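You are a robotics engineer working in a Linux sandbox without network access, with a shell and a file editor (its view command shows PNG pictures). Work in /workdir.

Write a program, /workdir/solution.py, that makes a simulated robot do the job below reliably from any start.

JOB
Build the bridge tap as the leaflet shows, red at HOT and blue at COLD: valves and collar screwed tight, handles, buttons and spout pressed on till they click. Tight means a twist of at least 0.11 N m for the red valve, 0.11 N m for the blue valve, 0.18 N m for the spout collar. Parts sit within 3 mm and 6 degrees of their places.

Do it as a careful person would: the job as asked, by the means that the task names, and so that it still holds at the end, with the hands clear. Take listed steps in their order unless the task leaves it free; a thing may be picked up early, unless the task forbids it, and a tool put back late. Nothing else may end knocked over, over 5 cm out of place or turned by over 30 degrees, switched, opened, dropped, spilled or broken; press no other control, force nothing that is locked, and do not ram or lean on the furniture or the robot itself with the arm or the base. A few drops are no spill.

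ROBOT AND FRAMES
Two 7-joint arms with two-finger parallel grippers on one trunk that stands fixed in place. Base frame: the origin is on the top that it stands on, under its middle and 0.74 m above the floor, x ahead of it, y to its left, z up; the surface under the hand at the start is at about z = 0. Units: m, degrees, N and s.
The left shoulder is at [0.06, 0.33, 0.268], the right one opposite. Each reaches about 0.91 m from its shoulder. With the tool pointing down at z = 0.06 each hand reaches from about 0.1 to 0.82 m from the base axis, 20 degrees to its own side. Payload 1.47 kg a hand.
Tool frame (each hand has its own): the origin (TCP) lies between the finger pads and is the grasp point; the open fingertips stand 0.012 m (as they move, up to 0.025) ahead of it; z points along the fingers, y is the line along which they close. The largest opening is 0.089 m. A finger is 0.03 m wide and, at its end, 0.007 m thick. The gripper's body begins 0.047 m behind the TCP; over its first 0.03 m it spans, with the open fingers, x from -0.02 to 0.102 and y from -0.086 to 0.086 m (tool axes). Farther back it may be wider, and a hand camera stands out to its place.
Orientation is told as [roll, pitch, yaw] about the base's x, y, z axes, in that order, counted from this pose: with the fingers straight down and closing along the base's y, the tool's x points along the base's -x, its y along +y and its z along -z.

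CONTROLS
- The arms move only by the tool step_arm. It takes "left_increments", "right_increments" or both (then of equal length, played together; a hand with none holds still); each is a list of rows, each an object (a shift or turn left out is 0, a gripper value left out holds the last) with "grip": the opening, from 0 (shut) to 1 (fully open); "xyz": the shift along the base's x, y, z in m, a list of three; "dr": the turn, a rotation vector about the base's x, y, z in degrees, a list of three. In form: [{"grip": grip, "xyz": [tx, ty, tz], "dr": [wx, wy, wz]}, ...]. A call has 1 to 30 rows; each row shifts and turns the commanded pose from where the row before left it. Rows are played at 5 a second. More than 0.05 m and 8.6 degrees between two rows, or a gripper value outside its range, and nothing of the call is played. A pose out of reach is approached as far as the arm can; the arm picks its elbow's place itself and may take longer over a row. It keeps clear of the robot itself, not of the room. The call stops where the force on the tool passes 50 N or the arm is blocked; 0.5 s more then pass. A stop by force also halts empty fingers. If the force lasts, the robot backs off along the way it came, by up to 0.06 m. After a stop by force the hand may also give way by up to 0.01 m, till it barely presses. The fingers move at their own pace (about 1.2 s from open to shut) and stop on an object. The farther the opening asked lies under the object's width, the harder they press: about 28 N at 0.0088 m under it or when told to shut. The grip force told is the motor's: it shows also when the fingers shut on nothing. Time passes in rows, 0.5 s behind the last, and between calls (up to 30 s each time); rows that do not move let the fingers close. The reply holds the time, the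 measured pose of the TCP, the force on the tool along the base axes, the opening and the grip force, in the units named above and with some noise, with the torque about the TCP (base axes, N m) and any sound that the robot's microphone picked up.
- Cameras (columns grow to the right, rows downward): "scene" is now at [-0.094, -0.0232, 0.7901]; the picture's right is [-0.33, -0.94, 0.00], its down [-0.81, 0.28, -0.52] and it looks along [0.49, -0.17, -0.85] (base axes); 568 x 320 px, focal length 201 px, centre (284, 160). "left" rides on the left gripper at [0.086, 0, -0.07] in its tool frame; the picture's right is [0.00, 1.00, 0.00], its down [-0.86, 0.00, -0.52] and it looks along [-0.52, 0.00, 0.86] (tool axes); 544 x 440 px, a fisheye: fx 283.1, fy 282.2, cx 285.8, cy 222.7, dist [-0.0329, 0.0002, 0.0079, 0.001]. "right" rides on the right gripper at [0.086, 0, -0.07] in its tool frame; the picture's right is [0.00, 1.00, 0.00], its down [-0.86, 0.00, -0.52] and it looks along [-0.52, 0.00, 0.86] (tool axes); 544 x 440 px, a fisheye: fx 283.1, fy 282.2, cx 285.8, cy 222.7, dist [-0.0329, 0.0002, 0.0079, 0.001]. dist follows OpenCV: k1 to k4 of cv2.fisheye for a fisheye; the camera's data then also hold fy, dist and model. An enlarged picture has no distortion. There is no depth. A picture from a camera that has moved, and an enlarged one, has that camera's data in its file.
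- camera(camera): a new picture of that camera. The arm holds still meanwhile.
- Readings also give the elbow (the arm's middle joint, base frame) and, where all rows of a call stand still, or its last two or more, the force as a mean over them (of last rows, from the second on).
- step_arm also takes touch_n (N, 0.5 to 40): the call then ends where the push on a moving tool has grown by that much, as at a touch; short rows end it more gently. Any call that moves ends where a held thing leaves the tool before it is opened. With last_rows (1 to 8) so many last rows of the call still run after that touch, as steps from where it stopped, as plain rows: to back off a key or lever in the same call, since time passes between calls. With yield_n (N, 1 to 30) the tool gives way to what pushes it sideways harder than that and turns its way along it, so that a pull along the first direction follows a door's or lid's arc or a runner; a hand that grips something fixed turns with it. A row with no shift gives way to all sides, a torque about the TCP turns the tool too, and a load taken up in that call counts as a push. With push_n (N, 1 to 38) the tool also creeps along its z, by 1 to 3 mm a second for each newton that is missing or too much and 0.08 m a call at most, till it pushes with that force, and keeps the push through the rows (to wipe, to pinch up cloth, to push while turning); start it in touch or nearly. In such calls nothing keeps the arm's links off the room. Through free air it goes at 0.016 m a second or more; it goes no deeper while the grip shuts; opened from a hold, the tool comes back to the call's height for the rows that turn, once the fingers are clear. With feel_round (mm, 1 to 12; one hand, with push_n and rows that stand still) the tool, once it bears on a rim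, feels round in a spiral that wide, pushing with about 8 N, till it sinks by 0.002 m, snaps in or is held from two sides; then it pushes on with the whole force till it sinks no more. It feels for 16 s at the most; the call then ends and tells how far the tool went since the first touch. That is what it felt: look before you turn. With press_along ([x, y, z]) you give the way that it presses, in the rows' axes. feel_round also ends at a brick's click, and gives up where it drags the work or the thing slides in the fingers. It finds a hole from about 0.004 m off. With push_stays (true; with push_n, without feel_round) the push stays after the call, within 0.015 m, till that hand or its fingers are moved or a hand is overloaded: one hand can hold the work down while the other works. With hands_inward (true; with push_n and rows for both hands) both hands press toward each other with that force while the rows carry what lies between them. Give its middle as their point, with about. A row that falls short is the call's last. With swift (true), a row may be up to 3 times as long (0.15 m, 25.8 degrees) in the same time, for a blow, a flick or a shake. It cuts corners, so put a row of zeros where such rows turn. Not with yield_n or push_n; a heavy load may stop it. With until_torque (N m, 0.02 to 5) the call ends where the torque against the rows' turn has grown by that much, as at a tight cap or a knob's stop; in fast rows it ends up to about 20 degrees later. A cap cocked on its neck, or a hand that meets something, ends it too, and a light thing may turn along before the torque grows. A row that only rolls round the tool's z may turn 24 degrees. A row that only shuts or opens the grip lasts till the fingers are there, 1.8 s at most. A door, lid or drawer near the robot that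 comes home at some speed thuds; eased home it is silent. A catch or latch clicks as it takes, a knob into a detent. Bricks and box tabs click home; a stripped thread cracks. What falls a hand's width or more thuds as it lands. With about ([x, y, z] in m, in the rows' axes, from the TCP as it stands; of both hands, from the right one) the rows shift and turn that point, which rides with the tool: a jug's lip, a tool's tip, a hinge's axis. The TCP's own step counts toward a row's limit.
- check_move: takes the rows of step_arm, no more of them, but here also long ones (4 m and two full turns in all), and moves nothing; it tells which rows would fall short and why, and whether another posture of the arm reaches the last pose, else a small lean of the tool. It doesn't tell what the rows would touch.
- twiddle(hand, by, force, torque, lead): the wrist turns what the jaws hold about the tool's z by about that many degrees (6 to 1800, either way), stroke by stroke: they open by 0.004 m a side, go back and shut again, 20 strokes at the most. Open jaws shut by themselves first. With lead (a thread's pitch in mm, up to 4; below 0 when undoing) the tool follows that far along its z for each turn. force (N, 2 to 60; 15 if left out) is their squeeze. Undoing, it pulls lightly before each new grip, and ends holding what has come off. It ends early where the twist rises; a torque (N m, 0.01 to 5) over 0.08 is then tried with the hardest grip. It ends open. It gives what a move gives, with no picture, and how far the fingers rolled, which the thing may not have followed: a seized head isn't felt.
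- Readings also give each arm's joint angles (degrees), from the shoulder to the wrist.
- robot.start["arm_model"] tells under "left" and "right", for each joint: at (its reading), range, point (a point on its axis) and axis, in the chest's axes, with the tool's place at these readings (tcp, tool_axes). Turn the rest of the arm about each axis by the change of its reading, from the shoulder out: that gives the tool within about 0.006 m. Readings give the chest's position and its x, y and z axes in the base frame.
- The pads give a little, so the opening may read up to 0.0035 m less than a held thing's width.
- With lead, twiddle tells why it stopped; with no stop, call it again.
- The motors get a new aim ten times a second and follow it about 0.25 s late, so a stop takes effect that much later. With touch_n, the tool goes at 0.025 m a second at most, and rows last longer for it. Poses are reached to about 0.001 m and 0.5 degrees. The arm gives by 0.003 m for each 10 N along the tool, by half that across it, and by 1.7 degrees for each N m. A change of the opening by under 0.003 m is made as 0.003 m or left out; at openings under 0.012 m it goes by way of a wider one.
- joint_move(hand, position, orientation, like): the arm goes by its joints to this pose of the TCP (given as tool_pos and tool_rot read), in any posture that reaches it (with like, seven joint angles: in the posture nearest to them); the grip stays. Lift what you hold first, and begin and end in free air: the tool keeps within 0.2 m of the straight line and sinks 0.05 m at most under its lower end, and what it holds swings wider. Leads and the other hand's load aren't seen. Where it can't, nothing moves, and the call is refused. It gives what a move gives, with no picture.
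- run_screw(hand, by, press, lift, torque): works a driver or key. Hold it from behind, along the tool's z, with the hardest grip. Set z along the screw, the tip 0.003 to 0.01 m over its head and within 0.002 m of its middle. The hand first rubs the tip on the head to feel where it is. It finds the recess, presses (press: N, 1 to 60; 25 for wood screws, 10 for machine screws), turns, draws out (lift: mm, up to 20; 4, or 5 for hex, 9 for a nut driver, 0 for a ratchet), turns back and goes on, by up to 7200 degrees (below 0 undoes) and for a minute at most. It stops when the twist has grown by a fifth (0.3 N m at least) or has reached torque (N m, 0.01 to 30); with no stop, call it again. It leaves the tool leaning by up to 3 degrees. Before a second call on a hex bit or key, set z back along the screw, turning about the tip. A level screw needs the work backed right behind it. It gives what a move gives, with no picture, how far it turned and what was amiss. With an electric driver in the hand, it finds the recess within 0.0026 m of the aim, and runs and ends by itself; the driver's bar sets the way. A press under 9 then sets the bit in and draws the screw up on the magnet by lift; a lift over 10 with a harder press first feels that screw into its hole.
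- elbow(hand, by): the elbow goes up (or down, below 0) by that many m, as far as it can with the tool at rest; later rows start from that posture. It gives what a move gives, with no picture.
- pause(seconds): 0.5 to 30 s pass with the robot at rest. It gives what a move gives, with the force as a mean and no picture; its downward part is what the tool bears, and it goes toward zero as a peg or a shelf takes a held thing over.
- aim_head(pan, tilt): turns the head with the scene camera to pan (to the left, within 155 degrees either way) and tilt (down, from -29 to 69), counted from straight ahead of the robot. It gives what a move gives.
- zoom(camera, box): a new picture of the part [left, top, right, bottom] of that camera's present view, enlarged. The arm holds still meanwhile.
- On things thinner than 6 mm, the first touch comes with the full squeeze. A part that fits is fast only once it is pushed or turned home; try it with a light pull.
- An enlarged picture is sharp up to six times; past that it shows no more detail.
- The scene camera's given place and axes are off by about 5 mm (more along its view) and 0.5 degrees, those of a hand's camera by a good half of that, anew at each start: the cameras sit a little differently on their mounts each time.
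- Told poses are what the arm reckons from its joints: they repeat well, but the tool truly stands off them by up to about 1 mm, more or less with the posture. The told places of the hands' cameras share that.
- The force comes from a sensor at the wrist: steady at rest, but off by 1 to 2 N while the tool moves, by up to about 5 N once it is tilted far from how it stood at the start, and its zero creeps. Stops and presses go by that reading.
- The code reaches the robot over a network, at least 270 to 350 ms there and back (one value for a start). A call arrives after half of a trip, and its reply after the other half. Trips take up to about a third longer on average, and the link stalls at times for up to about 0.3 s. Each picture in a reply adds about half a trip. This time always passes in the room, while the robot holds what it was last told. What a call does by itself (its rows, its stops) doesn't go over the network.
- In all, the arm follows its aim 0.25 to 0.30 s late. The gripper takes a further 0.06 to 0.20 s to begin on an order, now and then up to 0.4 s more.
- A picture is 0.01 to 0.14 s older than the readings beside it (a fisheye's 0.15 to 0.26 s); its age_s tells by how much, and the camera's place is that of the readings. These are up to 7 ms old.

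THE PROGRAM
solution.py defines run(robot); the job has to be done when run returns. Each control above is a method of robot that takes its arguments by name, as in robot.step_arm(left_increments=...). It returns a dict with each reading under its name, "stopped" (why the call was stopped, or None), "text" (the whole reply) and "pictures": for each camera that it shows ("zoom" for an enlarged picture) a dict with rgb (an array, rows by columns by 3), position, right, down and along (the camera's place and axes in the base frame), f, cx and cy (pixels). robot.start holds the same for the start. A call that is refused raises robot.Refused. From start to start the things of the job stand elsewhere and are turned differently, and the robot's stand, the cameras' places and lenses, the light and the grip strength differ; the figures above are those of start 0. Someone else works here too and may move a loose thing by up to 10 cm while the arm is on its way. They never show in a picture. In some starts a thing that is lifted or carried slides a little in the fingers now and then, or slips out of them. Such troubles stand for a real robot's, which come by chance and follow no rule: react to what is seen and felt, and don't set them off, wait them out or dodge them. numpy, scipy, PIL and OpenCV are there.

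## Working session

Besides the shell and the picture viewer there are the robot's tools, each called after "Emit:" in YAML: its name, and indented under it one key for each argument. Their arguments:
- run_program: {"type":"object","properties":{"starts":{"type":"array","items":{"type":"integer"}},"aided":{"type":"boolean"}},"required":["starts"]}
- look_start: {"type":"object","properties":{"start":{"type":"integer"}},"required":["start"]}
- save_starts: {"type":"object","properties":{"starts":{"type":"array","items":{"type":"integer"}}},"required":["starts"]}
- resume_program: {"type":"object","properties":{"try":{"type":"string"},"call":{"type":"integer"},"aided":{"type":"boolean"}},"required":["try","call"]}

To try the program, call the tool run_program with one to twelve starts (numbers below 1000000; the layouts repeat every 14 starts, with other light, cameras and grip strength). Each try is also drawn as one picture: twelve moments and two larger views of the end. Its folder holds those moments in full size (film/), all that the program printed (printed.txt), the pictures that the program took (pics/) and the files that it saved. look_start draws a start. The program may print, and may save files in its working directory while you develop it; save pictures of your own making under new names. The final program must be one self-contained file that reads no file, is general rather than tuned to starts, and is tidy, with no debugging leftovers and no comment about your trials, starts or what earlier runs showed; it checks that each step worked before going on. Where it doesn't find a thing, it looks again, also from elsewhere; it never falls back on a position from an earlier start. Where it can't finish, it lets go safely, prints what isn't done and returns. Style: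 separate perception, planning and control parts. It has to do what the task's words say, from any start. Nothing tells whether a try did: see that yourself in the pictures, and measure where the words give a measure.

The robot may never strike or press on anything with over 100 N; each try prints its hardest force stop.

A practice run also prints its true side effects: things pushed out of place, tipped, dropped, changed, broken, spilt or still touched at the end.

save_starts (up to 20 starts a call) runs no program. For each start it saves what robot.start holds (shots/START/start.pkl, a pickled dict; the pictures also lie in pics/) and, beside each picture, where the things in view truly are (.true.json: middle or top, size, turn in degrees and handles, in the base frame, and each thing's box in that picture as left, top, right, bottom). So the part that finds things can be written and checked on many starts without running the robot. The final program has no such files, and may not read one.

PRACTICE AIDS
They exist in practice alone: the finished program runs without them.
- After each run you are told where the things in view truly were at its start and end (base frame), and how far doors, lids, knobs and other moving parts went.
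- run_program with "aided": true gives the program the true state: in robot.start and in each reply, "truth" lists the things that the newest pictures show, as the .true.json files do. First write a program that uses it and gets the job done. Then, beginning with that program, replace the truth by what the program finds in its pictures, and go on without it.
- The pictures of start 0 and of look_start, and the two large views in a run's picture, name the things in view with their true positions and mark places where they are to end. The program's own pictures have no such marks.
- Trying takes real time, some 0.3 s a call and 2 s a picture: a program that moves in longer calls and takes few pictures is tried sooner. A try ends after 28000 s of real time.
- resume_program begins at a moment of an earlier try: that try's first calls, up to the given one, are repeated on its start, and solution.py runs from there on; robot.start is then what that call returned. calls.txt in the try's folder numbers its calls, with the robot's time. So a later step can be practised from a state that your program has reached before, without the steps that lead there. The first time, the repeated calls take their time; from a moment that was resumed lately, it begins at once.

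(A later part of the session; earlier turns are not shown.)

```bash
cd /workdir && cat src/g_grasp.py src/h_control.py
```

```text
HOVER = 0.05


@functools.lru_cache(maxsize=None)
def grasps_of(kind, hold, fine):
    """Tool poses in a part's frame, their costs, and for each the number of its direction."""
    tip, line, found = fingertip(hold.width), hold.line, []
    anchors = line[12::12] if hold is BY_PIPE else line.mean(0, keepdims=True)
    depths = (2.5, 4, 6, 8.5, 12, 16) if fine else (4, 6, 8.5, 12, 16, 22)
    across = (0,) if hold is BY_BALLS else range(-15, 16, 3) if fine else (0, -6, 6, -11, 11)
    offsets = np.array([(x * MM, 0, depth * MM - tip) for depth in depths for x in across])
    frames = hold.frames or about_axis(*range(0, 360, 6 if fine else 20))
    for way, (frame, tilt) in enumerate(itertools.product(frames, range(-165, 181, 15))):
        axes = frame @ TOOL_DOWN @ spin((0, 1, 0), tilt)
        places = (anchors[:, None] + offsets @ axes.T).reshape(-1, 3)
        x, y, z = np.moveaxis((line - places[:, None]) @ axes, 2, 0)
        on = (np.abs(x) < 0.0135) & (np.abs(y) < hold.width / 2 + 0.001) & (z < tip - 0.002) & (z > tip - 0.036)
        count = np.maximum(on.sum(1), 1)
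        edge = np.maximum((z * on).sum(1) / count - tip + 0.008, 0) + 0.3 * np.abs((x * on).sum(1)) / count
        costs = 1 - np.minimum(count, 24) / min(len(line), 24) + 60 * edge + 2 * np.tile(offsets[:, 2] + tip, len(anchors))
        poses = np.tile(pose(axes=axes), (len(places), 1, 1))
        poses[:, :3, 3] = places
        good = on.sum(1) >= hold.cover
        found.append((poses[good], costs[good], np.full(good.sum(), way)))
    return [np.concatenate(column) for column in zip(*found)]


def backed(tool, distance=HOVER):
    """The pose from which the open hand comes to a grasp, and to which it withdraws."""
    return shifted(tool, distance * unit(UP - tool[:3, 2]))


def pickable(thing, hold, fine):
    """The grasps of a thing that come from above, with their costs and directions."""
    grasps, costs, ways = grasps_of(thing.kind, hold, fine)
    tools = thing.place @ grasps
    slopes = np.abs(tools[:, 2, :3])
    lowest = tools[:, 2, 3] - slopes @ (0.012, hold.width / 2 + 0.008, fingertip(hold.width))
    good = (tools[:, 2, 2] < -0.45) & (slopes[:, 1] < (0.75 if fine and thing.place[2, 2] < 0.7 else 0.3)) & (lowest > 0)
    return grasps[good], (costs + 2.5 * (1 + tools[:, 2, 2]) + 4 * slopes[:, 1])[good], ways[good]


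def tightness(space, tools):
    """The cost of how near the gripper comes to things at these grasps and on its way to them and away."""
    costs = np.zeros(len(tools))
    for away in (lambda T: T, lambda T: backed(T, HOVER / 3), backed, lambda T: raised(T, HOVER / 2)):
        free = np.isfinite(costs)
        if free.any():
            room = space.hand_clearance(np.array([away(T) for T in tools[free]]))
            costs[free] += np.where(room > 0, 200 * np.maximum(0.004 - room, 0), np.inf)
    return costs


def pick_chain(tool):
    return [backed(tool), tool, raised(tool, HOVER)]


def place_chain(tool, rise):
    return [raised(tool, rise), raised(tool, rise / 2), tool, backed(tool)]


@dataclass
class Transfer:
    """A way to take a thing and put it elsewhere: the grasp, the posture to begin from, the opening and the goals."""
    cost: float = np.inf
    hold: Hold = None
    grasp: np.ndarray = None
    posture: np.ndarray = None
    gap: float = 0.0
    goals: np.ndarray = None


def lean_costs(goals, grasps):
    """For each goal and grasp, the cost of holding the tool other than pointing down; it may not point up."""
    slope = goals[:, 2, :3] @ grasps[:, :3, 2].T
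    return np.where(slope < 0.1, 1 + slope, np.inf)


def plan_placing(space, now, grasp, goals, rise):
    """Of the goals for a held part, the best one, the posture above it and the cost."""
    leans = lean_costs(goals, grasp[None])[:, 0]
    goals = goals[leans < leans.min() + 0.02]
    goals = goals[space.hand_clearance(goals @ grasp) > 0] if len(goals) else goals
    for batch in (goals[k::1 + len(goals) // 10] for k in range(min(len(goals), 1 + len(goals) // 10))):
        postures, costs = space.postures([place_chain(T @ grasp, rise) for T in batch], now)
        if np.isfinite(costs).any():
            return batch[costs.argmin()], postures[costs.argmin()], costs.min()
    return None, None, np.inf


def plan_transfer(space, now, thing, hold, goals, rise, fine):
    """A good way for an arm to take a thing to one of some poses."""
    best, tried = Transfer(), 0
    grasps, costs, ways = pickable(thing, hold, fine)
    if len(grasps) == 0 or len(goals) == 0:
        return best
    costs = costs + lean_costs(goals, grasps).min(0)
    costs[~space.within_reach(thing.place @ grasps)] = np.inf
    lowest = {way: costs[ways == way].min() for way in np.unique(ways[np.isfinite(costs)])}
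    queue = sorted(lowest, key=lowest.get)
    for batch in (queue[k:k + 18] for k in range(0, len(queue), 18)):
        if lowest[batch[0]] + 1 > best.cost or tried >= 12:
            break
        index = np.flatnonzero(np.isin(ways, batch))
        costs[index] += tightness(space, thing.place @ grasps[index])
        index = index[np.argsort(costs[index])][:np.isfinite(costs[index]).sum()]
        leaders = index[np.unique(ways[index], return_index=True)[1]]
        postures, efforts = space.postures([pick_chain(thing.place @ grasps[i]) for i in leaders], now)
        for k in np.argsort(costs[leaders] + efforts)[:np.isfinite(efforts).sum()]:
            if costs[leaders[k]] + efforts[k] + 0.6 > best.cost or tried >= (3 if best.hold else 12):
                break
            fitting = (i for i in index[ways[index] == ways[leaders[k]]]
                       if space.hand_clearance(goals[lean_costs(goals, grasps[[i]])[:, 0].argsort()[:24]] @ grasps[i]).max() > 0)
            i = next(fitting, None)
            if i is not None:
                tried += 1
                total = costs[i] + efforts[k] + plan_placing(space, postures[k], grasps[i], goals, rise)[2]
                if total < best.cost:
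                    best = Transfer(total, hold, grasps[i], postures[k], space.gap, goals)
    return best


def alike(kind, T):
    """The poses in which a part does as well as in this one."""
    return np.array([T @ turned(UP, turn) for turn in range(0, 360, kind.period if kind.period > 60 else 20)])


def free_spots(table, obstacles, near, avoid, count=5):
    """Places on the table with room around them, as close to a point as may be and apart from one to avoid."""
    cells = table.cells(0.02)
    cells = cells[(table.inside(cells) > 0.1) & (np.linalg.norm(cells - avoid, axis=1) > 0.03)]
    room = obstacles.clearance(np.c_[cells + UP * 0.02, np.zeros(len(cells))], 0.09)
    costs, spots = np.linalg.norm(cells - near, axis=1) + 4 * (0.09 - room), []
    costs[room < 0.045] = np.inf
    while len(spots) < count and np.isfinite(costs).any():
        spots.append(cells[costs.argmin()])
        costs[np.linalg.norm(cells - spots[-1], axis=1) < 0.1] = np.inf
    return spots


def put_downs(kind, spots):
    """Sets of poses in which a part may be let go on the table at these spots, the most useful first."""
    lying = [(90, roll) for roll in range(30 if kind.period else 0, 360, kind.period or 20)]
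    if kind is SPOUT:
        options = [kind.falls]
    elif kind is HANDLE:
        options = [kind.rests, [(50, roll) for roll in range(45, 360, 90)], kind.falls]
    else:
        options = [kind.rests, lying, kind.falls[1:]] if kind.falls else [lying]
    for option in options:
        axes = [spin(UP, turn) @ spin((0, 1, 0), tilt) @ spin(UP, roll)
                for tilt, roll in option for turn in range(0, 360, 45)]
        yield np.array([settled(kind.shape, pose(spot - R @ kind.shape.middle, R), 0.0005) for spot in spots for R in axes])


def plan_strokes(space, now, grips):
    """For turning a part by the last joint from one of these grips: the cost, the posture to begin from and the stroke."""
    postures, costs = space.postures([[raised(T, HOVER), T] for T in grips], now, steady=True)
    for stroke in (240, 120, 60):
        for i in np.argsort(costs)[:np.isfinite(costs).sum()]:
            low = space.arm.solve(grips[i], postures[[i]])[0][0]
            sweep = np.outer(np.linspace(-stroke / 2, stroke / 2, stroke // 10 + 1), np.eye(7)[6]) * space.arm.roll
            if abs(low[6]) + stroke / 2 < 152 and space.clearance(np.vstack([low + sweep, postures[[i]] + sweep[0]])).min() > 0:
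                return costs[i] + 240 / stroke, postures[i] + sweep[0], stroke
    return np.inf, None, 0


# ======================================================================
# CONTROL
# ======================================================================

FULL_GAP = 0.0888
DOWN = [0.0, 0.0, -1.0]


def camera_pose(picture):
    return pose(picture["position"], axes_from(picture["along"], picture["right"]))


class Link:
    """The line to the robot; it keeps the newest readings and counts the clicks that are heard."""

    def __init__(self, robot):
        self.robot, self.readings, self.clicks = robot, dict(robot.start), 0
        self.hands = [Hand(self, side) for side in HANDS]

    def call(self, name, **arguments):
        try:
            reply = getattr(self.robot, name)(**arguments)
        except self.robot.Refused as refusal:
            raise Refusal(f"{name} was refused: {refusal}") from None
        self.readings.update(reply)
        self.clicks += any(sound in str(reply.get("heard")) for sound in ("snap", "click"))
        return reply


class Hand:
    """One arm with its gripper and its camera. load is the thing that it holds, placed in the tool frame."""

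    def __init__(self, link, side):
        self.link, self.side, self.load = link, side, None
        start = link.robot.start
        self.arm = Arm(start["arm_model"][side], pose(start["chest position"], np.transpose(start["chest axes"])))
        self.lens = start["pictures"][side]
        self.told_mount = inverse(self.tool) @ camera_pose(self.lens)
        self.mount = self.told_mount

    def reading(self, name):
        return np.array(self.link.readings[f"{self.side}_{name}"], float)

    @property
    def tool(self):
        turn = Rotation.from_euler("xyz", self.reading("tool_rot"), degrees=True)
        return pose(self.reading("tool_pos"), turn.as_matrix() @ TOOL_DOWN)

    @property
    def joints(self):
        return self.reading("joint angles")

    @property
    def gap(self):
        return float(self.reading("finger_gap"))

    @property
    def force(self):
        return self.reading("contact_force")

    @property
    def other(self):
        return next(hand for hand in self.link.hands if hand is not self)

    @property
    def spheres(self):
        return self.arm.spheres(self.joints, self.gap)

    @property
    def held(self):
        """The thing in the fingers, placed in the base frame."""
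        return Thing(self.load.kind, self.tool @ self.load.place)

    @property
    def empty(self):
        return self.gap < 0.008

    def checked(self, reply, may_stop=False):
        """Whether a move was stopped; it is trouble if it may not be, or if the load is lost."""
        if self.load and (self.empty or "left the tool" in (reply["stopped"] or "")):
            raise Trouble(f"the {self.load.kind.name} slipped out of the fingers")
        if reply["stopped"] and not may_stop:
            raise Trouble(f"the {self.side} arm was stopped: {reply['stopped']}")
        return bool(reply["stopped"])

    def play(self, rows, **options):
        """Plays rows; true if one of the options ended them."""
        return self.checked(self.link.call("step_arm", **{f"{self.side}_increments": rows}, **options), bool(options))

    def glide(self, goal, stride=0.02, **options):
        """Moves the tool straight to a pose."""
        step = difference(goal, self.tool)
        turn = np.degrees(step[3:])
        count = int(np.clip(np.ceil(max(np.linalg.norm(step[:3]) / stride, np.linalg.norm(turn) / 8)), 1, 28))
        return self.play([{"xyz": (step[:3] / count).tolist(), "dr": (turn / count).tolist()}] * count, **options)

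    def creep(self, goal):
        """Moves the tool gently to a pose, where nothing should be in its way."""
        if self.glide(goal, 0.005, touch_n=7):
            self.relieve()
            raise Trouble(f"the {self.side} hand met something")

    def settle(self, goal):
        """Brings the tool as exactly as it can to a pose that is close by."""
        for _ in range(3):
            step = difference(goal, self.tool)
            if np.linalg.norm(step[:3]) < 0.00035 and np.linalg.norm(step[3:]) < np.radians(0.35):
                break
            self.glide(goal, 0.01)

    def shift(self, shift):
        self.play([{"xyz": [float(v) for v in shift]}, {}, {}])

    def relieve(self, zero=np.zeros(3)):
        """Gives way till little force is left on the tool."""
        for _ in range(4):
            if np.linalg.norm(self.force - zero) > 4:
                self.shift((self.force - zero) * (0.00013, 0.00013, 0.0003))

    def grip(self, gap):
        self.play([{"grip": float(np.clip(gap / FULL_GAP, 0, 1))}])

    def swing(self, posture):
        """Goes by the joints to a posture."""
        goal = self.arm.tool([posture])[0]
        with warnings.catch_warnings():
            warnings.simplefilter("ignore")
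            turn = Rotation.from_matrix(goal[:3, :3] @ TOOL_DOWN).as_euler("xyz", degrees=True)
        self.checked(self.link.call("joint_move", hand=self.side, position=goal[:3, 3].tolist(),
                                    orientation=turn.tolist(), like=[float(q) for q in posture]))

    def follow(self, route, hop):
        """Follows a route in hops so short that the joints go straight."""
        for a, b in zip(route, route[1:]):
            for posture in np.linspace(a, b, 2 + int(np.abs(b - a) @ JOINT_SWEEP / hop))[1:]:
                self.swing(posture)
        self.play([{}])

    def press(self, zero):
        """Presses down harder and harder till something clicks; true if it did."""
        clicks, top = self.link.clicks, self.tool[2, 3]
        for _ in range(16):
            force = self.force - zero
            if self.link.clicks > clicks or np.linalg.norm(force) > 43 or self.tool[2, 3] < top - 0.006:
                break
            self.shift(force * (0.0001, 0.0001, 0) - UP * (0.003 if force[2] < 10 else 0.0015))
        self.relieve(zero)
        return self.link.clicks > clicks

    def turn(self, degrees, pitch, pace, **options):
        """Turns the tool clockwise about the vertical, following a thread; gives how far it went."""
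        count, before = int(np.ceil(abs(degrees) / pace)), heading(self.tool[:3, 0])
        row = {"dr": [0, 0, -degrees / count], "xyz": [0, 0, -pitch * degrees / count / 360]}
        self.play([row] * count + [{}, {}] * (count == 1), **options)
        return degrees / 2 + wrap(before - heading(self.tool[:3, 0]) - degrees / 2)

    def pixel_of(self, point):
        """Where a point is in the fisheye picture."""
        x, y, z = apply(inverse(self.tool @ self.mount), point)
        off = np.arctan2(np.hypot(x, y), z)
        bent = off * (1 + sum(k * off ** (2 * n + 2) for n, k in enumerate(self.lens["dist"])))
        return np.array([self.lens["cx"], self.lens["cy"]]) + self.lens["f"] * bent * unit([x, y])

    def picture(self, centre, half):
        """An enlarged picture of a square of the fisheye picture."""
        centre = np.clip(centre, half, np.array(self.lens["rgb"].shape[1::-1]) - half)
        box = [int(v) for v in np.r_[centre - half, centre + half]]
        return self.link.call("zoom", camera=self.side, box=box)["pictures"]["zoom"]

    def zoom(self, centre, half):
        picture = self.picture(centre, half)
        tool, own = camera_pose(picture) @ inverse(self.told_mount), self.spheres
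        own = own[np.linalg.norm(own[:, :3] - apply(tool, (0, 0, 0.01)), axis=1) > 0.04 + 0.3 * self.gap]
        return View(picture, tool @ self.mount, np.vstack([own, self.other.spheres]),
                    [(fingers_shape(self.gap), tool)])

    def framing(self, point, radius):
        """The middle and half size of the square that shows what is within a radius of a point."""
        distance = np.linalg.norm(point - (self.tool @ self.mount)[:3, 3])
        return self.pixel_of(point), np.clip(self.lens["f"] * np.arctan(radius / distance), 40, 170)

    def look(self, point, radius):
        return self.zoom(*self.framing(point, radius))

    def look_about(self):
        """A view of most of what the camera can see."""
        centre, half = np.array([self.lens["cx"], self.lens["cy"]]), 0.35 * self.lens["f"]
        return stitched([self.zoom(centre + 0.97 * half * np.array(corner), half)
                         for corner in itertools.product((-1, 1), (-1, 1))])

    def calibrate(self):
        """Finds where the camera truly sits, from the look of the fingers; true if they were made out."""
        shots = []
        for gap in (FULL_GAP, 0.04, 0.016):
            self.grip(gap)
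            self.play([{}])
            shots.append((self.picture(*self.framing(apply(self.tool, (0, 0, 0.005)), 0.03 + gap / 2)), self.gap))
        mount, share = true_mount(self.told_mount, shots)
        if share > 0.7:
            self.mount = mount
        return share > 0.7
```

```bash
cd /workdir && cat src/i_crew.py src/j_job.py exp/debug.py
```

```text
class Crew:
    """Moves the two arms through the world, one at a time while the other waits, and looks at things."""

    def __init__(self, robot):
        self.link, self.rng = Link(robot), np.random.default_rng(0)
        self.hands, scene = self.link.hands, robot.start["pictures"]["scene"]
        view = View(scene, camera_pose(scene), np.vstack([hand.spheres for hand in self.hands]))
        table = find_table(view, np.array([hand.arm.shoulder for hand in self.hands]))
        self.world, self.calibrated = World(table), set()
        self.cells = table.cells(0.035)
        self.interest = np.exp(-(np.linalg.norm(self.cells - table.place[:3, 3] / 2, axis=1) / 0.7) ** 2)
        self.berths = {hand: plan_berth(self.space(hand, FULL_GAP, hand.other.spheres), hand.joints, table,
                                        np.array([hand.other.arm.shoulder, table.place[:3, 3]])) for hand in self.hands}

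    def space(self, hand, gap, other=None, load=None):
        """The free space of a hand; unless its spheres are given, the other arm is taken to be at its berth."""
        other = hand.other.arm.spheres(self.berths[hand.other], hand.other.gap) if other is None else other
        return Space(hand.arm, other, self.world.blocks, gap, load, -1.0 if self.world.leaflet else 0.27)

    def travel(self, hand, posture):
        load = cover_of(*hand.load.screen) if hand.load else None
        for hop in (0.9, 0.4, 0.2):
            route = self.space(hand, hand.gap, hand.other.spheres, load).route(hand.joints, posture, self.rng)
            try:
                if route is not None:
                    return hand.follow(route, hop)
            except Refusal:
                continue
        raise Trouble(f"the {hand.side} arm found no way")

    def park(self, hand):
        if np.abs(hand.joints - self.berths[hand]).max() > 12:
            self.travel(hand, self.berths[hand])

    def send(self, hand, posture, gap=None):
        """Gets the other arm out of the way, sets the fingers and takes an arm to a posture."""
        self.park(hand.other)
        if gap is not None and gap < hand.gap:
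            hand.grip(gap)
        self.travel(hand, posture)
        if gap is not None and gap > hand.gap + 0.002:
            hand.grip(gap)

    def go_looking(self, hands, eyes, cells, interest):
        """Takes one of the hands to where it sees most of interest; gives it and the cells in sight."""
        screens, options = Obstacles(blocks_of(self.world.fixed) + MAST.blocks), []
        for hand in hands:
            gain, posture, seen = best_lookout(self.space(hand, LOOKING_GAP), hand.joints, screens, eyes, cells, interest)
            waiting = np.abs(hand.joints - self.berths[hand]).max() < 12
            options.append((gain * (0.9 if waiting else 1), hand, posture, seen))
        gain, hand, posture, seen = max(options, key=lambda option: option[0])
        if gain == 0:
            return None, None
        self.send(hand, posture, LOOKING_GAP)
        if hand not in self.calibrated and hand.calibrate():
            self.calibrated.add(hand)
        return hand, seen

    def look_wide(self, hands, height):
        """A view of the part of the table that has been seen least, or None."""
        hand, seen = self.go_looking(hands, self.world.table.cells(0.14) + UP * height, self.cells, self.interest)
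        if hand is None:
            return None
        self.interest = self.interest * np.where(seen, 0.1, 1)
        self.interest /= self.interest.max()
        return hand.look_about()

    def inspect(self, point):
        """Looks at the table around a point from near by; gives the loose things that are seen there."""
        foot, turn = point * (1, 1, 0), self.rng.uniform(0, 60)
        ring = [level(turn + 60 * k) for k in range(6)]
        cells = np.array([foot] + [foot + radius * way for radius in (0.02, 0.045, 0.09) for way in ring])
        interest = np.repeat((4.0, 1.5, 0.7, 0.3), (1, 6, 6, 6))
        for height, radius in ((0.29, 0.06), (0.4, 0.15)):
            eyes = np.array([point + radius * way + UP * height for way in ring])
            hand, seen = self.go_looking(self.hands, eyes, cells, interest)
            if hand is not None and seen[0]:
                return self.world.update(hand.look(point, 0.14))
        return []

    def survey(self):
        """Finds the tap, the leaflet and as many of the other things as can be found."""
        world, views = self.world, []
        for count in range(8):
            view = self.look_wide([self.hands[count]] if count < 2 else self.hands, 0.5)
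            if view is not None and world.learn_ground(view):
                views.append(view)
            if world.tap is None and count >= 1:
                world.find_fixtures(views[-4:])
            while world.tap and views:
                world.update(views.pop(0))
            if world.tap and (count >= 3 or not world.missing()):
                break
        if world.tap is None:
            raise Trouble("the tap with its labels was not found")
        if not world.known(SPOUT):
            with contextlib.suppress(Trouble):
                self.locate(SPOUT, looks=3)

    def wonder_about(self, point):
        """Makes the next wide looks go to the surroundings of a point first."""
        self.interest = 0.05 + np.exp(-(np.linalg.norm(self.cells - point * (1, 1, 0), axis=1) / 0.2) ** 2)

    def locate(self, kind, choice=0, looks=14):
        """A loose thing of a kind, freshly seen from near by."""
        world, checked = self.world, []
        for count in range(looks):
            known = world.known(kind)
            hints = [thing.middle for thing in world.loose if thing.kind is kind.bed or thing.trust < 1]
            hints = [hint for hint in hints if all(apart(hint, point) > 0.05 for point in checked)]
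            if known:
                thing = known[choice % len(known) if known[-1].trust > 1 else 0]
                found = [new for new in self.inspect(thing.middle) if new.kind is kind]
                if found:
                    return max(found, key=lambda new: new.trust - 4 * apart(new.middle, thing.middle))
                self.wonder_about(thing.middle)
                thing.trust -= 1
                if thing.trust < -0.5:
                    world.forget(thing)
            elif hints and count % 3 != 1:
                checked.append(hints[0])
                self.inspect(hints[0])
            else:
                view = self.look_wide(self.hands, 0.5 if count < 5 else 0.36)
                if count >= 4:
                    world.fallen.add(kind)
                if view is not None:
                    world.update(view)
        raise Trouble(f"the {kind.name} was not found")


# ======================================================================
# THE JOB
# ======================================================================

ATTEMPTS = 6
PLAY, LEAST_PLAY = 0.012, 0.007
CLEAR = 0.035


def let_go_height(seat):
    """The height of a part's foot when the fingers leave it; a valve drops the last of its way."""
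    return seat.mouth - 0.008 if seat.kind.period == 60 else seat.rest


def squared(kind, T, seat_pose):
    """The pose on a seat that takes the least turning of a part that is now at T."""
    off = heading((seat_pose[:3, :3].T @ T[:3, :3])[:, 0])
    return seat_pose @ turned(UP, off - wrap(off, kind.period) if kind.period > 60 else off)


def from_above(T, height, gap):
    """The tool pointing down the axis of a thing at T, with its fingertips at a height above the foot."""
    return T @ pose(UP * (height + fingertip(gap)), TOOL_DOWN)


class Fitter:
    """Puts the parts on the tap. fast holds the seats whose parts have clicked or are tight."""

    def __init__(self, crew):
        self.crew, self.world, self.hands = crew, crew.world, crew.hands
        self.fast, self.screwed = set(), {}

    def install(self, seat):
        """Does one step of the leaflet, and tries again where something goes wrong."""
        for attempt in range(ATTEMPTS):
            try:
                if seat not in self.world.mounted:
                    self.bring(seat, attempt)
                if seat.pitch and seat not in self.fast:
                    self.screw(seat)
                if seat.clicks and seat not in self.fast:
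                    self.press(seat)
                return
            except Trouble as trouble:
                last = trouble
                self.recover(seat)
        raise last

    def bring(self, seat, attempt):
        """Fetches a part and sets it on its seat; one that cannot go there at once is first put down elsewhere."""
        moved = False
        for _ in range(5):
            thing = self.crew.locate(seat.kind, attempt)
            hand, transfer, direct = self.choose(thing, seat, moved)
            if not self.pick(hand, thing, transfer):
                continue
            if direct:
                return self.insert(hand, seat, transfer)
            self.put_down(hand, transfer.goals, transfer.gap)
            moved = True
        raise Trouble(f"the {seat.kind.name} could not be picked up")

    def spots(self, avoid):
        obstacles = Obstacles(blocks_of(self.world.things) + MAST.blocks
                              + [(pose(hand.arm.shoulder * (1, 1, 0)), (0, 0, 0.3), 0.13) for hand in self.hands])
        return free_spots(self.world.table, obstacles, self.world.tap.place[:3, 3], avoid * (1, 1, 0))

    def choose(self, thing, seat, moved):
        """The hand and the transfer for a thing, and whether it takes it to its seat or to a free spot."""
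        kind, height = thing.kind, let_go_height(seat)
        ways = [(False, True), (False, False), (True, True), (True, False)]
        for fine, direct in sorted(ways, key=lambda way: moved and not way[1]):
            sets = [alike(kind, self.world.seat_pose(seat, height))] if direct else put_downs(kind, self.spots(thing.middle))
            for goals in sets:
                options = [(hand, plan_transfer(self.crew.space(hand, hold.width + (LEAST_PLAY if fine else PLAY)),
                                                hand.joints, thing, hold, goals,
                                                seat.mouth + CLEAR - height if direct else HOVER, fine))
                           for hand in self.hands for hold in kind.holds[:1 if direct else None]]
                hand, transfer = min(options, key=lambda option: option[1].cost)
                if transfer.hold:
                    return hand, transfer, direct
        raise Trouble(f"the {kind.name} cannot be reached")

    def pick(self, hand, thing, transfer):
        """Takes a thing up; false if it is no longer where it was seen."""
        self.crew.send(hand, transfer.posture, transfer.gap)
        seen = [new for new in self.world.update(hand.look(thing.middle, max(0.07, thing.kind.shape.radius)))
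                if new.kind is thing.kind and np.linalg.norm(new.middle - thing.middle) < 0.012
                and angle(new.place[:3, 2], thing.place[:3, 2]) < 15]
        if not seen:
            return False
        spun = heading((thing.place[:3, :3].T @ seen[0].place[:3, :3])[:, 0])
        place = seen[0].place @ turned(UP, -(spun - wrap(spun, thing.kind.period) if thing.kind.period > 60 else spun))
        tool = place @ transfer.grasp
        if self.crew.space(hand, transfer.gap).hand_clearance(tool[None])[0] < -0.0012:
            return False
        hand.glide(backed(tool))
        hand.creep(backed(tool, 0.02))
        hand.settle(backed(tool, 0.02))
        hand.creep(tool)
        hand.grip(0)
        if not transfer.hold.least - 0.004 < hand.gap < transfer.hold.width + 0.0025:
            hand.grip(transfer.gap)
            raise Trouble(f"the {thing.kind.name} did not come between the fingers as it should")
        self.world.forget(seen[0])
        hand.load = Thing(thing.kind, inverse(hand.tool) @ place)
        hand.load.place[1, 3] -= hand.load.place[1, :3] @ transfer.hold.line[0] + hand.load.place[1, 3] if transfer.hold is not BY_ENDS else 0
        way = place[:3, 2] if place[2, 2] > 0.9 else UP
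        hand.glide(shifted(hand.tool, way * HOVER), 0.012)
        self.look_at_load(hand)
        return True

    def look_at_load(self, hand, view=None):
        """Finds how a part sits in the fingers now."""
        held = hand.held
        view = view or hand.look(apply(held.place, UP * 0.02) if held.kind is SPOUT else held.middle, 0.045)
        tool = view.screens[0][1]
        thing, share = in_fingers(view, Thing(held.kind, tool @ hand.load.place), tool)
        if share > 0.4:
            hand.load = Thing(held.kind, inverse(tool) @ thing.place)

    def carry(self, hand, goals, rise, gap):
        """Takes a held part to above one of the goals, and gives that goal."""
        goal, posture, _ = plan_placing(self.crew.space(hand, gap), hand.joints, inverse(hand.load.place), goals, rise)
        if goal is None:
            raise Trouble(f"the {hand.load.kind.name} cannot be set down as it is held")
        self.crew.send(hand, posture)
        return goal

    def release(self, hand, gap):
        """Opens the fingers and withdraws them; gives the thing as it was let go."""
        thing, hand.load = hand.held, None
        hand.grip(gap)
        hand.creep(backed(hand.tool, 0.025))
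        hand.glide(backed(hand.tool, 0.025))
        return thing

    def put_down(self, hand, goals, gap):
        goal = self.carry(hand, goals, HOVER, gap)
        self.look_at_load(hand)
        tool = goal @ inverse(hand.load.place)
        hand.glide(raised(tool, 0.02))
        hand.glide(raised(tool, -0.002), 0.003, touch_n=3)
        thing = self.release(hand, gap)
        self.world.loose.append(thing)
        if thing.place[2, 2] < 0.95:
            self.world.fallen.add(thing.kind)

    def aim(self, hand, seat):
        """Lines a held part up with its seat, just above it; gives by how much higher the seat seems."""
        for _ in range(3):
            foot = hand.held.place[:3, 3]
            view = hand.look((foot + self.world.seat_pose(seat, seat.mouth)[:3, 3]) / 2 + UP * 0.006, 0.055)
            self.look_at_load(hand, view)
            rise, share = self.world.align(view, seat, [hand.held.screen])
            if share <= 0.4:
                raise Trouble("the tap was not made out")
            goal = squared(seat.kind, hand.held.place, self.world.seat_pose(seat, seat.mouth + rise + 0.012))
            step = difference(goal, hand.held.place)
            hand.settle(goal @ inverse(hand.load.place))
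            if np.linalg.norm(step[:3]) < 0.003 and np.linalg.norm(step[3:]) < np.radians(3):
                break
        return rise

    def insert(self, hand, seat, transfer):
        height = let_go_height(seat)
        self.carry(hand, transfer.goals, seat.mouth + CLEAR - height, transfer.gap)
        hand.glide(raised(hand.tool, -0.012), 0.005, touch_n=5)
        rise, zero = self.aim(hand, seat), hand.force
        for attempt in range(3):
            if attempt:
                hand.play([{}] * 3, push_n=8, feel_round=4, press_along=DOWN)
            hand.glide(raised(hand.tool, height + rise - 0.0015 - hand.held.place[2, 3]), 0.003, touch_n=4)
            if hand.held.place[2, 3] - rise < height + 0.002:
                break
        else:
            hand.relieve(zero)
            raise Trouble(f"the {seat.name} did not go in")
        if seat.clicks and hand.press(zero):
            self.fast.add(seat)
        hand.relieve(zero)
        self.world.mounted[seat] = self.release(hand, transfer.gap)
        self.check(hand, seat)

    def check(self, hand, seat):
        """Makes sure that a part is on its seat, as a hand sees it from where it is; gives the seat's seeming rise."""
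        world, height = self.world, seat.home if seat in self.fast else seat.rest
        height -= 0 if seat in self.fast else self.screwed.get(seat, 0) / 360 * seat.pitch
        world.mounted.pop(seat, None)
        place = world.seat_pose(seat, height)
        view = hand.look(apply(place, UP * 0.015), 0.06)
        rise, _ = world.align(view, seat, [(seat.kind.shape, place)])
        thing, support = world.on_seat(view, seat, height + rise - 0.002, seat.mouth + rise)
        thing.place[2, 3] -= rise
        off = thing.place[2, 3] - height
        if support < 0.3 and seat not in self.fast:
            world.fallen.add(seat.kind)
            raise Trouble(f"the {seat.name} is not on its seat")
        world.mounted[seat] = Thing(seat.kind, squared(seat.kind, thing.place, world.seat_pose(seat, height)))
        if abs(off) > 0.003:
            raise Trouble(f"the {seat.name} does not sit right")
        return rise

    def screw(self, seat):
        """Screws a part tight, stroke by stroke."""
        hold, gap = seat.kind.holds[0], seat.kind.holds[0].width + 0.009
        height, step = (0.0225, 60) if seat.kind.period else (0.01, 20)

        def grips(rise):
            place = raised(self.world.mounted[seat].place, rise)
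            return np.array([from_above(place @ turned(UP, turn), height, hold.least) for turn in range(0, 360, step)])

        plans = [(hand, *plan_strokes(self.crew.space(hand, gap), hand.joints, grips(0))) for hand in self.hands]
        hand, _, posture, stroke = min(plans, key=lambda plan: plan[1])
        if posture is None:
            raise Trouble(f"the {seat.name} cannot be reached for turning")
        self.crew.send(hand, posture, gap)
        options = grips(self.check(hand, seat))
        grip = options[(options[:, :3, 0] @ hand.tool[:3, 0]).argmax()]
        if not seat.kind.period:
            grip = pose(grip[:3, 3], axes_from(-UP, hand.tool[:3, 0]))
        hand.glide(raised(grip, 0.025))
        hand.creep(grip)
        while seat not in self.fast:
            hand.settle(grip)
            went = self.stroke(hand, seat, stroke)
            hand.grip(gap)
            if seat not in self.fast:
                grip = raised(grip, -went / 360 * seat.pitch)
                hand.turn(-went, 0, 24)
        hand.glide(raised(hand.tool, HOVER), 0.01)
        self.check(hand, seat)

    def stroke(self, hand, seat, stroke):
        """Grips a part and turns it through a stroke or till it is tight: briskly at first, by feel near the end."""
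        hold, zero, went = seat.kind.holds[0], hand.reading("moment")[2], 0.0
        thread, before = (seat.rest - seat.home) / seat.pitch * 360, self.screwed.get(seat, 0)
        if before > thread + 400:
            raise Trouble(f"the {seat.name} does not get tight")
        hand.grip(0)
        if not hold.least - 0.004 < hand.gap < hold.width + 0.0025:
            raise Trouble(f"the {seat.name} was not gripped as it should be")
        twist, easy = 0.0, 4
        while went < stroke - 2.5:
            free = min(stroke, thread - 60 - before) - went
            if free > 15 and easy >= 4:
                went, easy = went + hand.turn(free, seat.pitch, 20, until_torque=0.1), 0
            else:
                went += hand.turn(min(stroke - went, 5 if twist < 0.05 else 3 if twist < seat.tight else 1.5), seat.pitch, 20)
                twist = hand.reading("moment")[2] - zero
                easy = easy + 1 if twist < 0.05 else 0
            self.screwed[seat] = before + went
            if twist > 2.4 * seat.tight:
                self.fast.add(seat)
                break
        return went

    def press(self, seat):
        """Presses a part home with the shut fingertips."""
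        thing = self.world.mounted[seat]
        top = thing.kind.shape.cloud[:, 2].max()
        at = thing.place @ pose((0.05 if seat.kind is SPOUT else 0, 0, 0))
        tools = [from_above(at @ turned(UP, turn), top + 0.003, 0) for turn in range(0, 360, 30)]
        plans = [(hand, *self.crew.space(hand, 0).postures([[raised(T, HOVER), T] for T in tools], hand.joints))
                 for hand in self.hands]
        hand, postures, costs = min(plans, key=lambda plan: plan[2].min())
        if not np.isfinite(costs).any():
            raise Trouble(f"the {seat.name} cannot be reached for pressing")
        self.crew.send(hand, postures[costs.argmin()], 0)
        rise, zero = self.check(hand, seat), hand.force
        tool = shifted(tools[costs.argmin()], self.world.mounted[seat].place[:3, 3] - thing.place[:3, 3] + UP * rise)
        hand.glide(raised(tool, 0.005))
        hand.glide(raised(tool, -0.008), 0.003, touch_n=4)
        if hand.press(zero):
            self.fast.add(seat)
        hand.glide(raised(tool, HOVER))
        self.check(hand, seat)
        if seat not in self.fast:
            raise Trouble(f"the {seat.name} did not click")

    def recover(self, seat):
        """After trouble: gets the hands free and clear of things, and sets down what they still hold."""
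        for hand in self.hands:
            with contextlib.suppress(Trouble):
                self.free(hand, seat)

    def free(self, hand, seat):
        load, hand.load = hand.load, None
        hand.play([{}] * 5)
        if load and hand.empty:
            self.world.fallen.add(load.kind)
            self.crew.wonder_about(hand.tool[:3, 3])
        elif load:
            hand.load = load
        elif hand.reading("grasp_force") > 5 and not hand.empty:
            hand.grip(hand.gap + LEAST_PLAY)
        if self.crew.space(hand, hand.gap).hand_clearance(hand.tool[None])[0] < 0.02:
            hand.glide(raised(hand.tool, HOVER) if hand.load else backed(hand.tool), 0.005, touch_n=15)
        if hand.load:
            goals = np.vstack(list(put_downs(load.kind, self.spots(np.zeros(3))))[:2])
            self.put_down(hand, goals, hand.gap + PLAY)


def run(robot):
    todo, fitter = list(SEATS), None
    try:
        fitter = Fitter(Crew(robot))
        fitter.crew.survey()
        while todo:
            fitter.install(todo[0])
            todo.pop(0)
        print("The tap is built.")
    except Trouble as trouble:
        print(f"Stopped because {trouble}. Not done: {', '.join(seat.name for seat in todo)}.")
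    for hand in fitter.hands if fitter else ():
        with contextlib.suppress(Trouble):
            fitter.crew.park(hand)


# ---- development logging (not part of the final program) ----
import pickle, time, builtins, traceback
np.set_printoptions(precision=4, suppress=True, linewidth=220)
_out = open('out.txt', 'w'); _D = dict(views=[], events=[], link=None, zooms=0)
def _log(*a): builtins.print('%6.1f' % (_D['link'].readings['t'] if _D['link'] else 0), *a, file=_out, flush=True)
def _mm(v): return '[' + ' '.join('%.1f' % (1000 * x) for x in np.ravel(v)) + ']'
def _step(a, b): d = difference(a, b); return _mm(d[:3]) + '[' + ' '.join('%.1f' % x for x in np.degrees(d[3:])) + ']'
def _pack(t): return (t.kind.name, t.place.copy(), t.trust)
def _state(w): return dict(table=(w.table.place, w.table.half), tap=w.tap and _pack(w.tap), leaflet=w.leaflet and _pack(w.leaflet), hot=w.hot, loose=[_pack(t) for t in w.loose], mounted={SEATS.index(s): _pack(t) for s, t in w.mounted.items()}, fallen=[k.name for k in w.fallen])
def _event(kind, **k): _D['events'].append(dict(kind=kind, t=_D['link'].readings['t'], **k))
def _wrap(owner, name):
    def deco(f):
        old = getattr(owner, name) if owner else globals()[name]
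        new = lambda *a, **k: f(old, *a, **k)
        setattr(owner, name, new) if owner else globals().__setitem__(name, new)
    return deco
_calls = open('moves.txt', 'w')
@_wrap(Link, 'call')
def _(old, s, name, **k):
    _D['link'] = s; _D['n'] = _D.get('n', 0) + 1
    try: r = old(s, name, **k)
    except Refusal as e: _log('REFUSED', str(e)[:200]); raise
    if name == 'zoom': _D['zooms'] += 1
    else:
        h = k.get('hand') or ('left' if 'left_increments' in k else 'right'); rows = k.get(h + '_increments')
        builtins.print(_D['n'], r['t'], name[:4], h[0], (len(rows), {a: np.round(b, 4).tolist() for a, b in rows[0].items()}) if rows else np.round(k.get('like', [])), {a: b for a, b in k.items() if a in ('touch_n', 'until_torque', 'feel_round', 'push_n')} or '', '|', r[h + '_tool_pos'], r[h + '_tool_rot'], 'F', r[h + '_contact_force'], 'M', r[h + '_moment'], r[h + '_finger_gap'], r[h + '_grasp_force'], np.round(r[h + '_joint angles']), r.get('heard') or '', (r['stopped'] or '')[:150], file=_calls, flush=True)
        if r.get('heard'): _log('   heard', r['heard'], 'F', r[h + '_contact_force'])
        if r['stopped'] and not any(w in r['stopped'] for w in ('touch', 'push on')): _log('   stopped', _D['n'], r['stopped'][:170])
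    return r
@_wrap(Hand, 'zoom')
def _(old, s, *a):
    v = old(s, *a); v.id = _D['zooms']
    _D['views'].append(dict(id=v.id, f=v.f, cx=v.centre[0] + .5, cy=v.centre[1] + .5, camera=v.camera, body=v.body, tool=v.screens[0][1], gap=s.gap, hand=s.side, t=s.link.readings['t'])); return v
@_wrap(None, 'stitched')
def _(old, views): v = old(views); v.id = tuple(x.id for x in views); return v
@_wrap(None, 'true_mount')
def _(old, mount, shots): m, share = old(mount, shots); _log('mount', _step(m, mount), '%.2f' % share); return m, share
@_wrap(World, 'find_fixtures')
def _(old, w, views): old(w, views); _log('fixtures', w.tap and (_mm(w.tap.place[:2, 3]), round(heading(w.tap.place[:3, 0]), 1), w.hot), w.leaflet and _mm(w.leaflet.place[:2, 3]))
@_wrap(World, 'update')
def _(old, w, view):
    _event('update', view=view.id, world=_state(w)); t = time.process_time(); won = old(w, view)
    _log(' view', view.id, '%.1fs' % (time.process_time() - t), ', '.join('%s%s %.2f' % (t.kind.name.replace('index ', '').replace('swan neck ', ''), '' if usual(t) else '(fallen)', t.trust) for t in won), '| missing', [k.name for k in w.missing()] or ''); return won
@_wrap(None, 'in_fingers')
def _(old, view, thing, tool):
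    _event('held', view=view.id, thing=_pack(thing)); new, share = old(view, thing, tool)
    _log('  held', view.id, _step(inverse(tool) @ new.place, inverse(tool) @ thing.place), '%.2f' % share); return new, share
@_wrap(World, 'align')
def _(old, w, view, seat, screens=()):
    _event('align', view=view.id, world=_state(w), seat=SEATS.index(seat), screens=[p for _, p in screens]); a = w.seat_pose(seat, 0); rise, share = old(w, view, seat, screens)
    _log('  align', view.id, _mm((w.seat_pose(seat, 0) - a)[:2, 3]), '->', _mm(w.seat_pose(seat, 0)[:2, 3]), 'yaw %.2f rise %.1f share %.2f' % (heading(w.tap.place[:3, 0]), rise * 1000, share)); return rise, share
@_wrap(World, 'on_seat')
def _(old, w, view, seat, low, high):
    _event('on_seat', view=view.id, world=_state(w), seat=SEATS.index(seat), low=low, high=high); t, s = old(w, view, seat, low, high)
    _log('  on_seat', view.id, _step(t.place, w.seat_pose(seat, low + 0.002)), '%.2f' % s); return t, s
@_wrap(Fitter, 'install')
def _(old, f, seat): _D['world'] = f.world; _log('=====', seat.name, 'call', _D['n']); return old(f, seat)
@_wrap(Fitter, 'choose')
def _(old, f, thing, seat, moved):
    t = time.process_time(); h, tr, d = old(f, thing, seat, moved)
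    _log(' plan', _mm(thing.middle), h.side, 'direct' if d else 'RELAY', 'cost %.1f gap %.1f lean %.0f/%.0f' % (tr.cost, tr.gap * 1000, angle((thing.place @ tr.grasp)[:3, 2], -UP), angle(tr.grasp[:3, 2], -UP)), '%.1fs' % (time.process_time() - t)); return h, tr, d
@_wrap(Fitter, 'pick')
def _(old, f, h, thing, tr): ok = old(f, h, thing, tr); _log(' picked' if ok else ' NOT THERE', 'gap', h.gap, h.reading('grasp_force')); return ok
@_wrap(Fitter, 'release')
def _(old, f, h, gap): _log(' release foot', _mm(h.held.place[:3, 3]), 'F', h.force); return old(f, h, gap)
@_wrap(Fitter, 'stroke')
def _(old, f, h, seat, stroke):
    went = old(f, h, seat, stroke)
    if seat in f.fast: _log(' tight after %.0f' % f.screwed[seat], 'M', h.reading('moment'), 'F', h.force, h.gap, h.side)
    return went
@_wrap(Fitter, 'recover')
def _(old, f, seat):
    import sys; e = sys.exc_info(); _log('TROUBLE', e[1], [x.name for x in traceback.extract_tb(e[2]) if x.name not in ('_', '<lambda>')], 'call', _D['n']); _D['troubles'] = _D.get('troubles', 0) + 1; return old(f, seat)
_run = run
def run(robot):
    try: _run(robot)
    except Exception: _log(traceback.format_exc()); builtins.print('CRASH', traceback.format_exc()[-300:])
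    finally:
        _log('END troubles', _D.get('troubles', 0)); pickle.dump(dict(views=_D['views'], events=_D['events']), open('log.pkl', 'wb'))
```

Emit:
run_program:
  starts: [1,4]

```text
start 1: the program ran to its end; ended at 1507 s after 923 calls; force stops 0; side effects: none; picture: runs/023_start1/film.png
truly, at the start (base frame, m): valve shroud middle [0.108, -0.185, 0.016], turned 39.0 degrees; valve shroud middle [0.371, -0.097, 0.016], turned 42.0 degrees; nylon bush middle [0.535, -0.325, 0.013], turned 41.0 degrees; red valve middle [0.113, 0.092, 0.012], turned -107.0 degrees; cross handle middle [0.226, 0.371, 0.011], turned -83.0 degrees; red index button middle [0.299, 0.042, 0.008], turned -1.0 degrees; blue valve middle [0.115, 0.192, 0.012], turned -179.0 degrees; cross handle middle [0.379, 0.111, 0.011], turned 74.0 degrees; blue index button middle [0.291, 0.095, 0.008], turned -177.0 degrees; spout collar middle [0.305, -0.199, 0.013], turned 147.0 degrees; swan neck spout middle [0.219, -0.471, 0.092], turned -35.0 degrees; leaflet middle [0.573, 0.011, 0.133], turned -81.0 degrees; spout block middle [0.231, -0.453, 0.02], turned -35.0 degrees; valve block middle [0.2, 0.2, 0.01], turned -90.0 degrees
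truly, at the end (base frame, m): valve shroud middle [0.23, 0.039, 0.131], turned 54.0 degrees; valve shroud middle [0.23, -0.141, 0.131], turned 22.0 degrees; nylon bush middle [0.416, -0.147, 0.013], turned 55.0 degrees; red valve middle [0.23, 0.04, 0.128], turned -132.0 degrees; cross handle middle [0.23, -0.14, 0.161], turned 180.0 degrees; red index button middle [0.23, 0.04, 0.175], turned -20.0 degrees; blue valve middle [0.23, -0.14, 0.128], turned -97.0 degrees; cross handle middle [0.23, 0.04, 0.161], turned 90.0 degrees; blue index button middle [0.23, -0.14, 0.175], turned 169.0 degrees; spout collar middle [0.305, -0.199, 0.013], turned 147.0 degrees; swan neck spout middle [0.219, -0.471, 0.092], turned -35.0 degrees; spout block middle [0.231, -0.453, 0.02], turned -35.0 degrees
Stopped because the tap was not made out. Not done: nylon bush, spout collar, swan neck spout.

start 4: the program ran to its end; ended at 1098 s after 615 calls; force stops 0; side effects: none; picture: runs/023_start4/film.png
truly, at the start (base frame, m): valve shroud middle [0.159, -0.151, 0.016], turned 4.0 degrees; valve shroud middle [0.178, -0.378, 0.016], turned -108.0 degrees; nylon bush middle [0.147, -0.098, 0.013], turned -77.0 degrees; red valve middle [0.12, 0.173, 0.012], turned -142.0 degrees; cross handle middle [0.191, 0.393, 0.011], turned -107.0 degrees; red index button middle [0.309, 0.017, 0.008], turned -170.0 degrees; blue valve middle [0.264, 0.226, 0.012], turned -2.0 degrees; cross handle middle [0.282, 0.297, 0.011], turned -61.0 degrees; blue index button middle [0.305, 0.136, 0.008], turned -6.0 degrees; spout collar middle [0.298, -0.271, 0.013], turned -148.0 degrees; swan neck spout middle [0.361, -0.427, 0.092], turned -27.0 degrees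; leaflet middle [0.54, -0.07, 0.133], turned -87.0 degrees; valve block middle [0.2, 0.2, 0.01], turned -90.0 degrees
truly, at the end (base frame, m): valve shroud middle [0.159, -0.151, 0.016], turned 4.0 degrees; valve shroud middle [0.178, -0.378, 0.016], turned -108.0 degrees; nylon bush middle [0.147, -0.098, 0.013], turned -77.0 degrees; red valve middle [0.218, 0.041, 0.139], turned 66.0 degrees; cross handle middle [0.191, 0.393, 0.011], turned -107.0 degrees; red index button middle [0.309, 0.017, 0.008], turned -170.0 degrees; blue valve middle [0.264, 0.226, 0.012], turned -2.0 degrees; cross handle middle [0.282, 0.297, 0.011], turned -61.0 degrees; blue index button middle [0.305, 0.136, 0.008], turned -6.0 degrees; spout collar middle [0.298, -0.271, 0.013], turned -148.0 degrees; swan neck spout middle [0.361, -0.427, 0.092], turned -27.0 degrees
Stopped because the red valve was not found. Not done: red valve at HOT, blue valve at COLD, valve shroud at HOT, valve shroud at COLD, cross handle at HOT, cross handle at COLD, red index button at HOT, blue index button at COLD, nylon bush, spout collar, swan neck spout.
```

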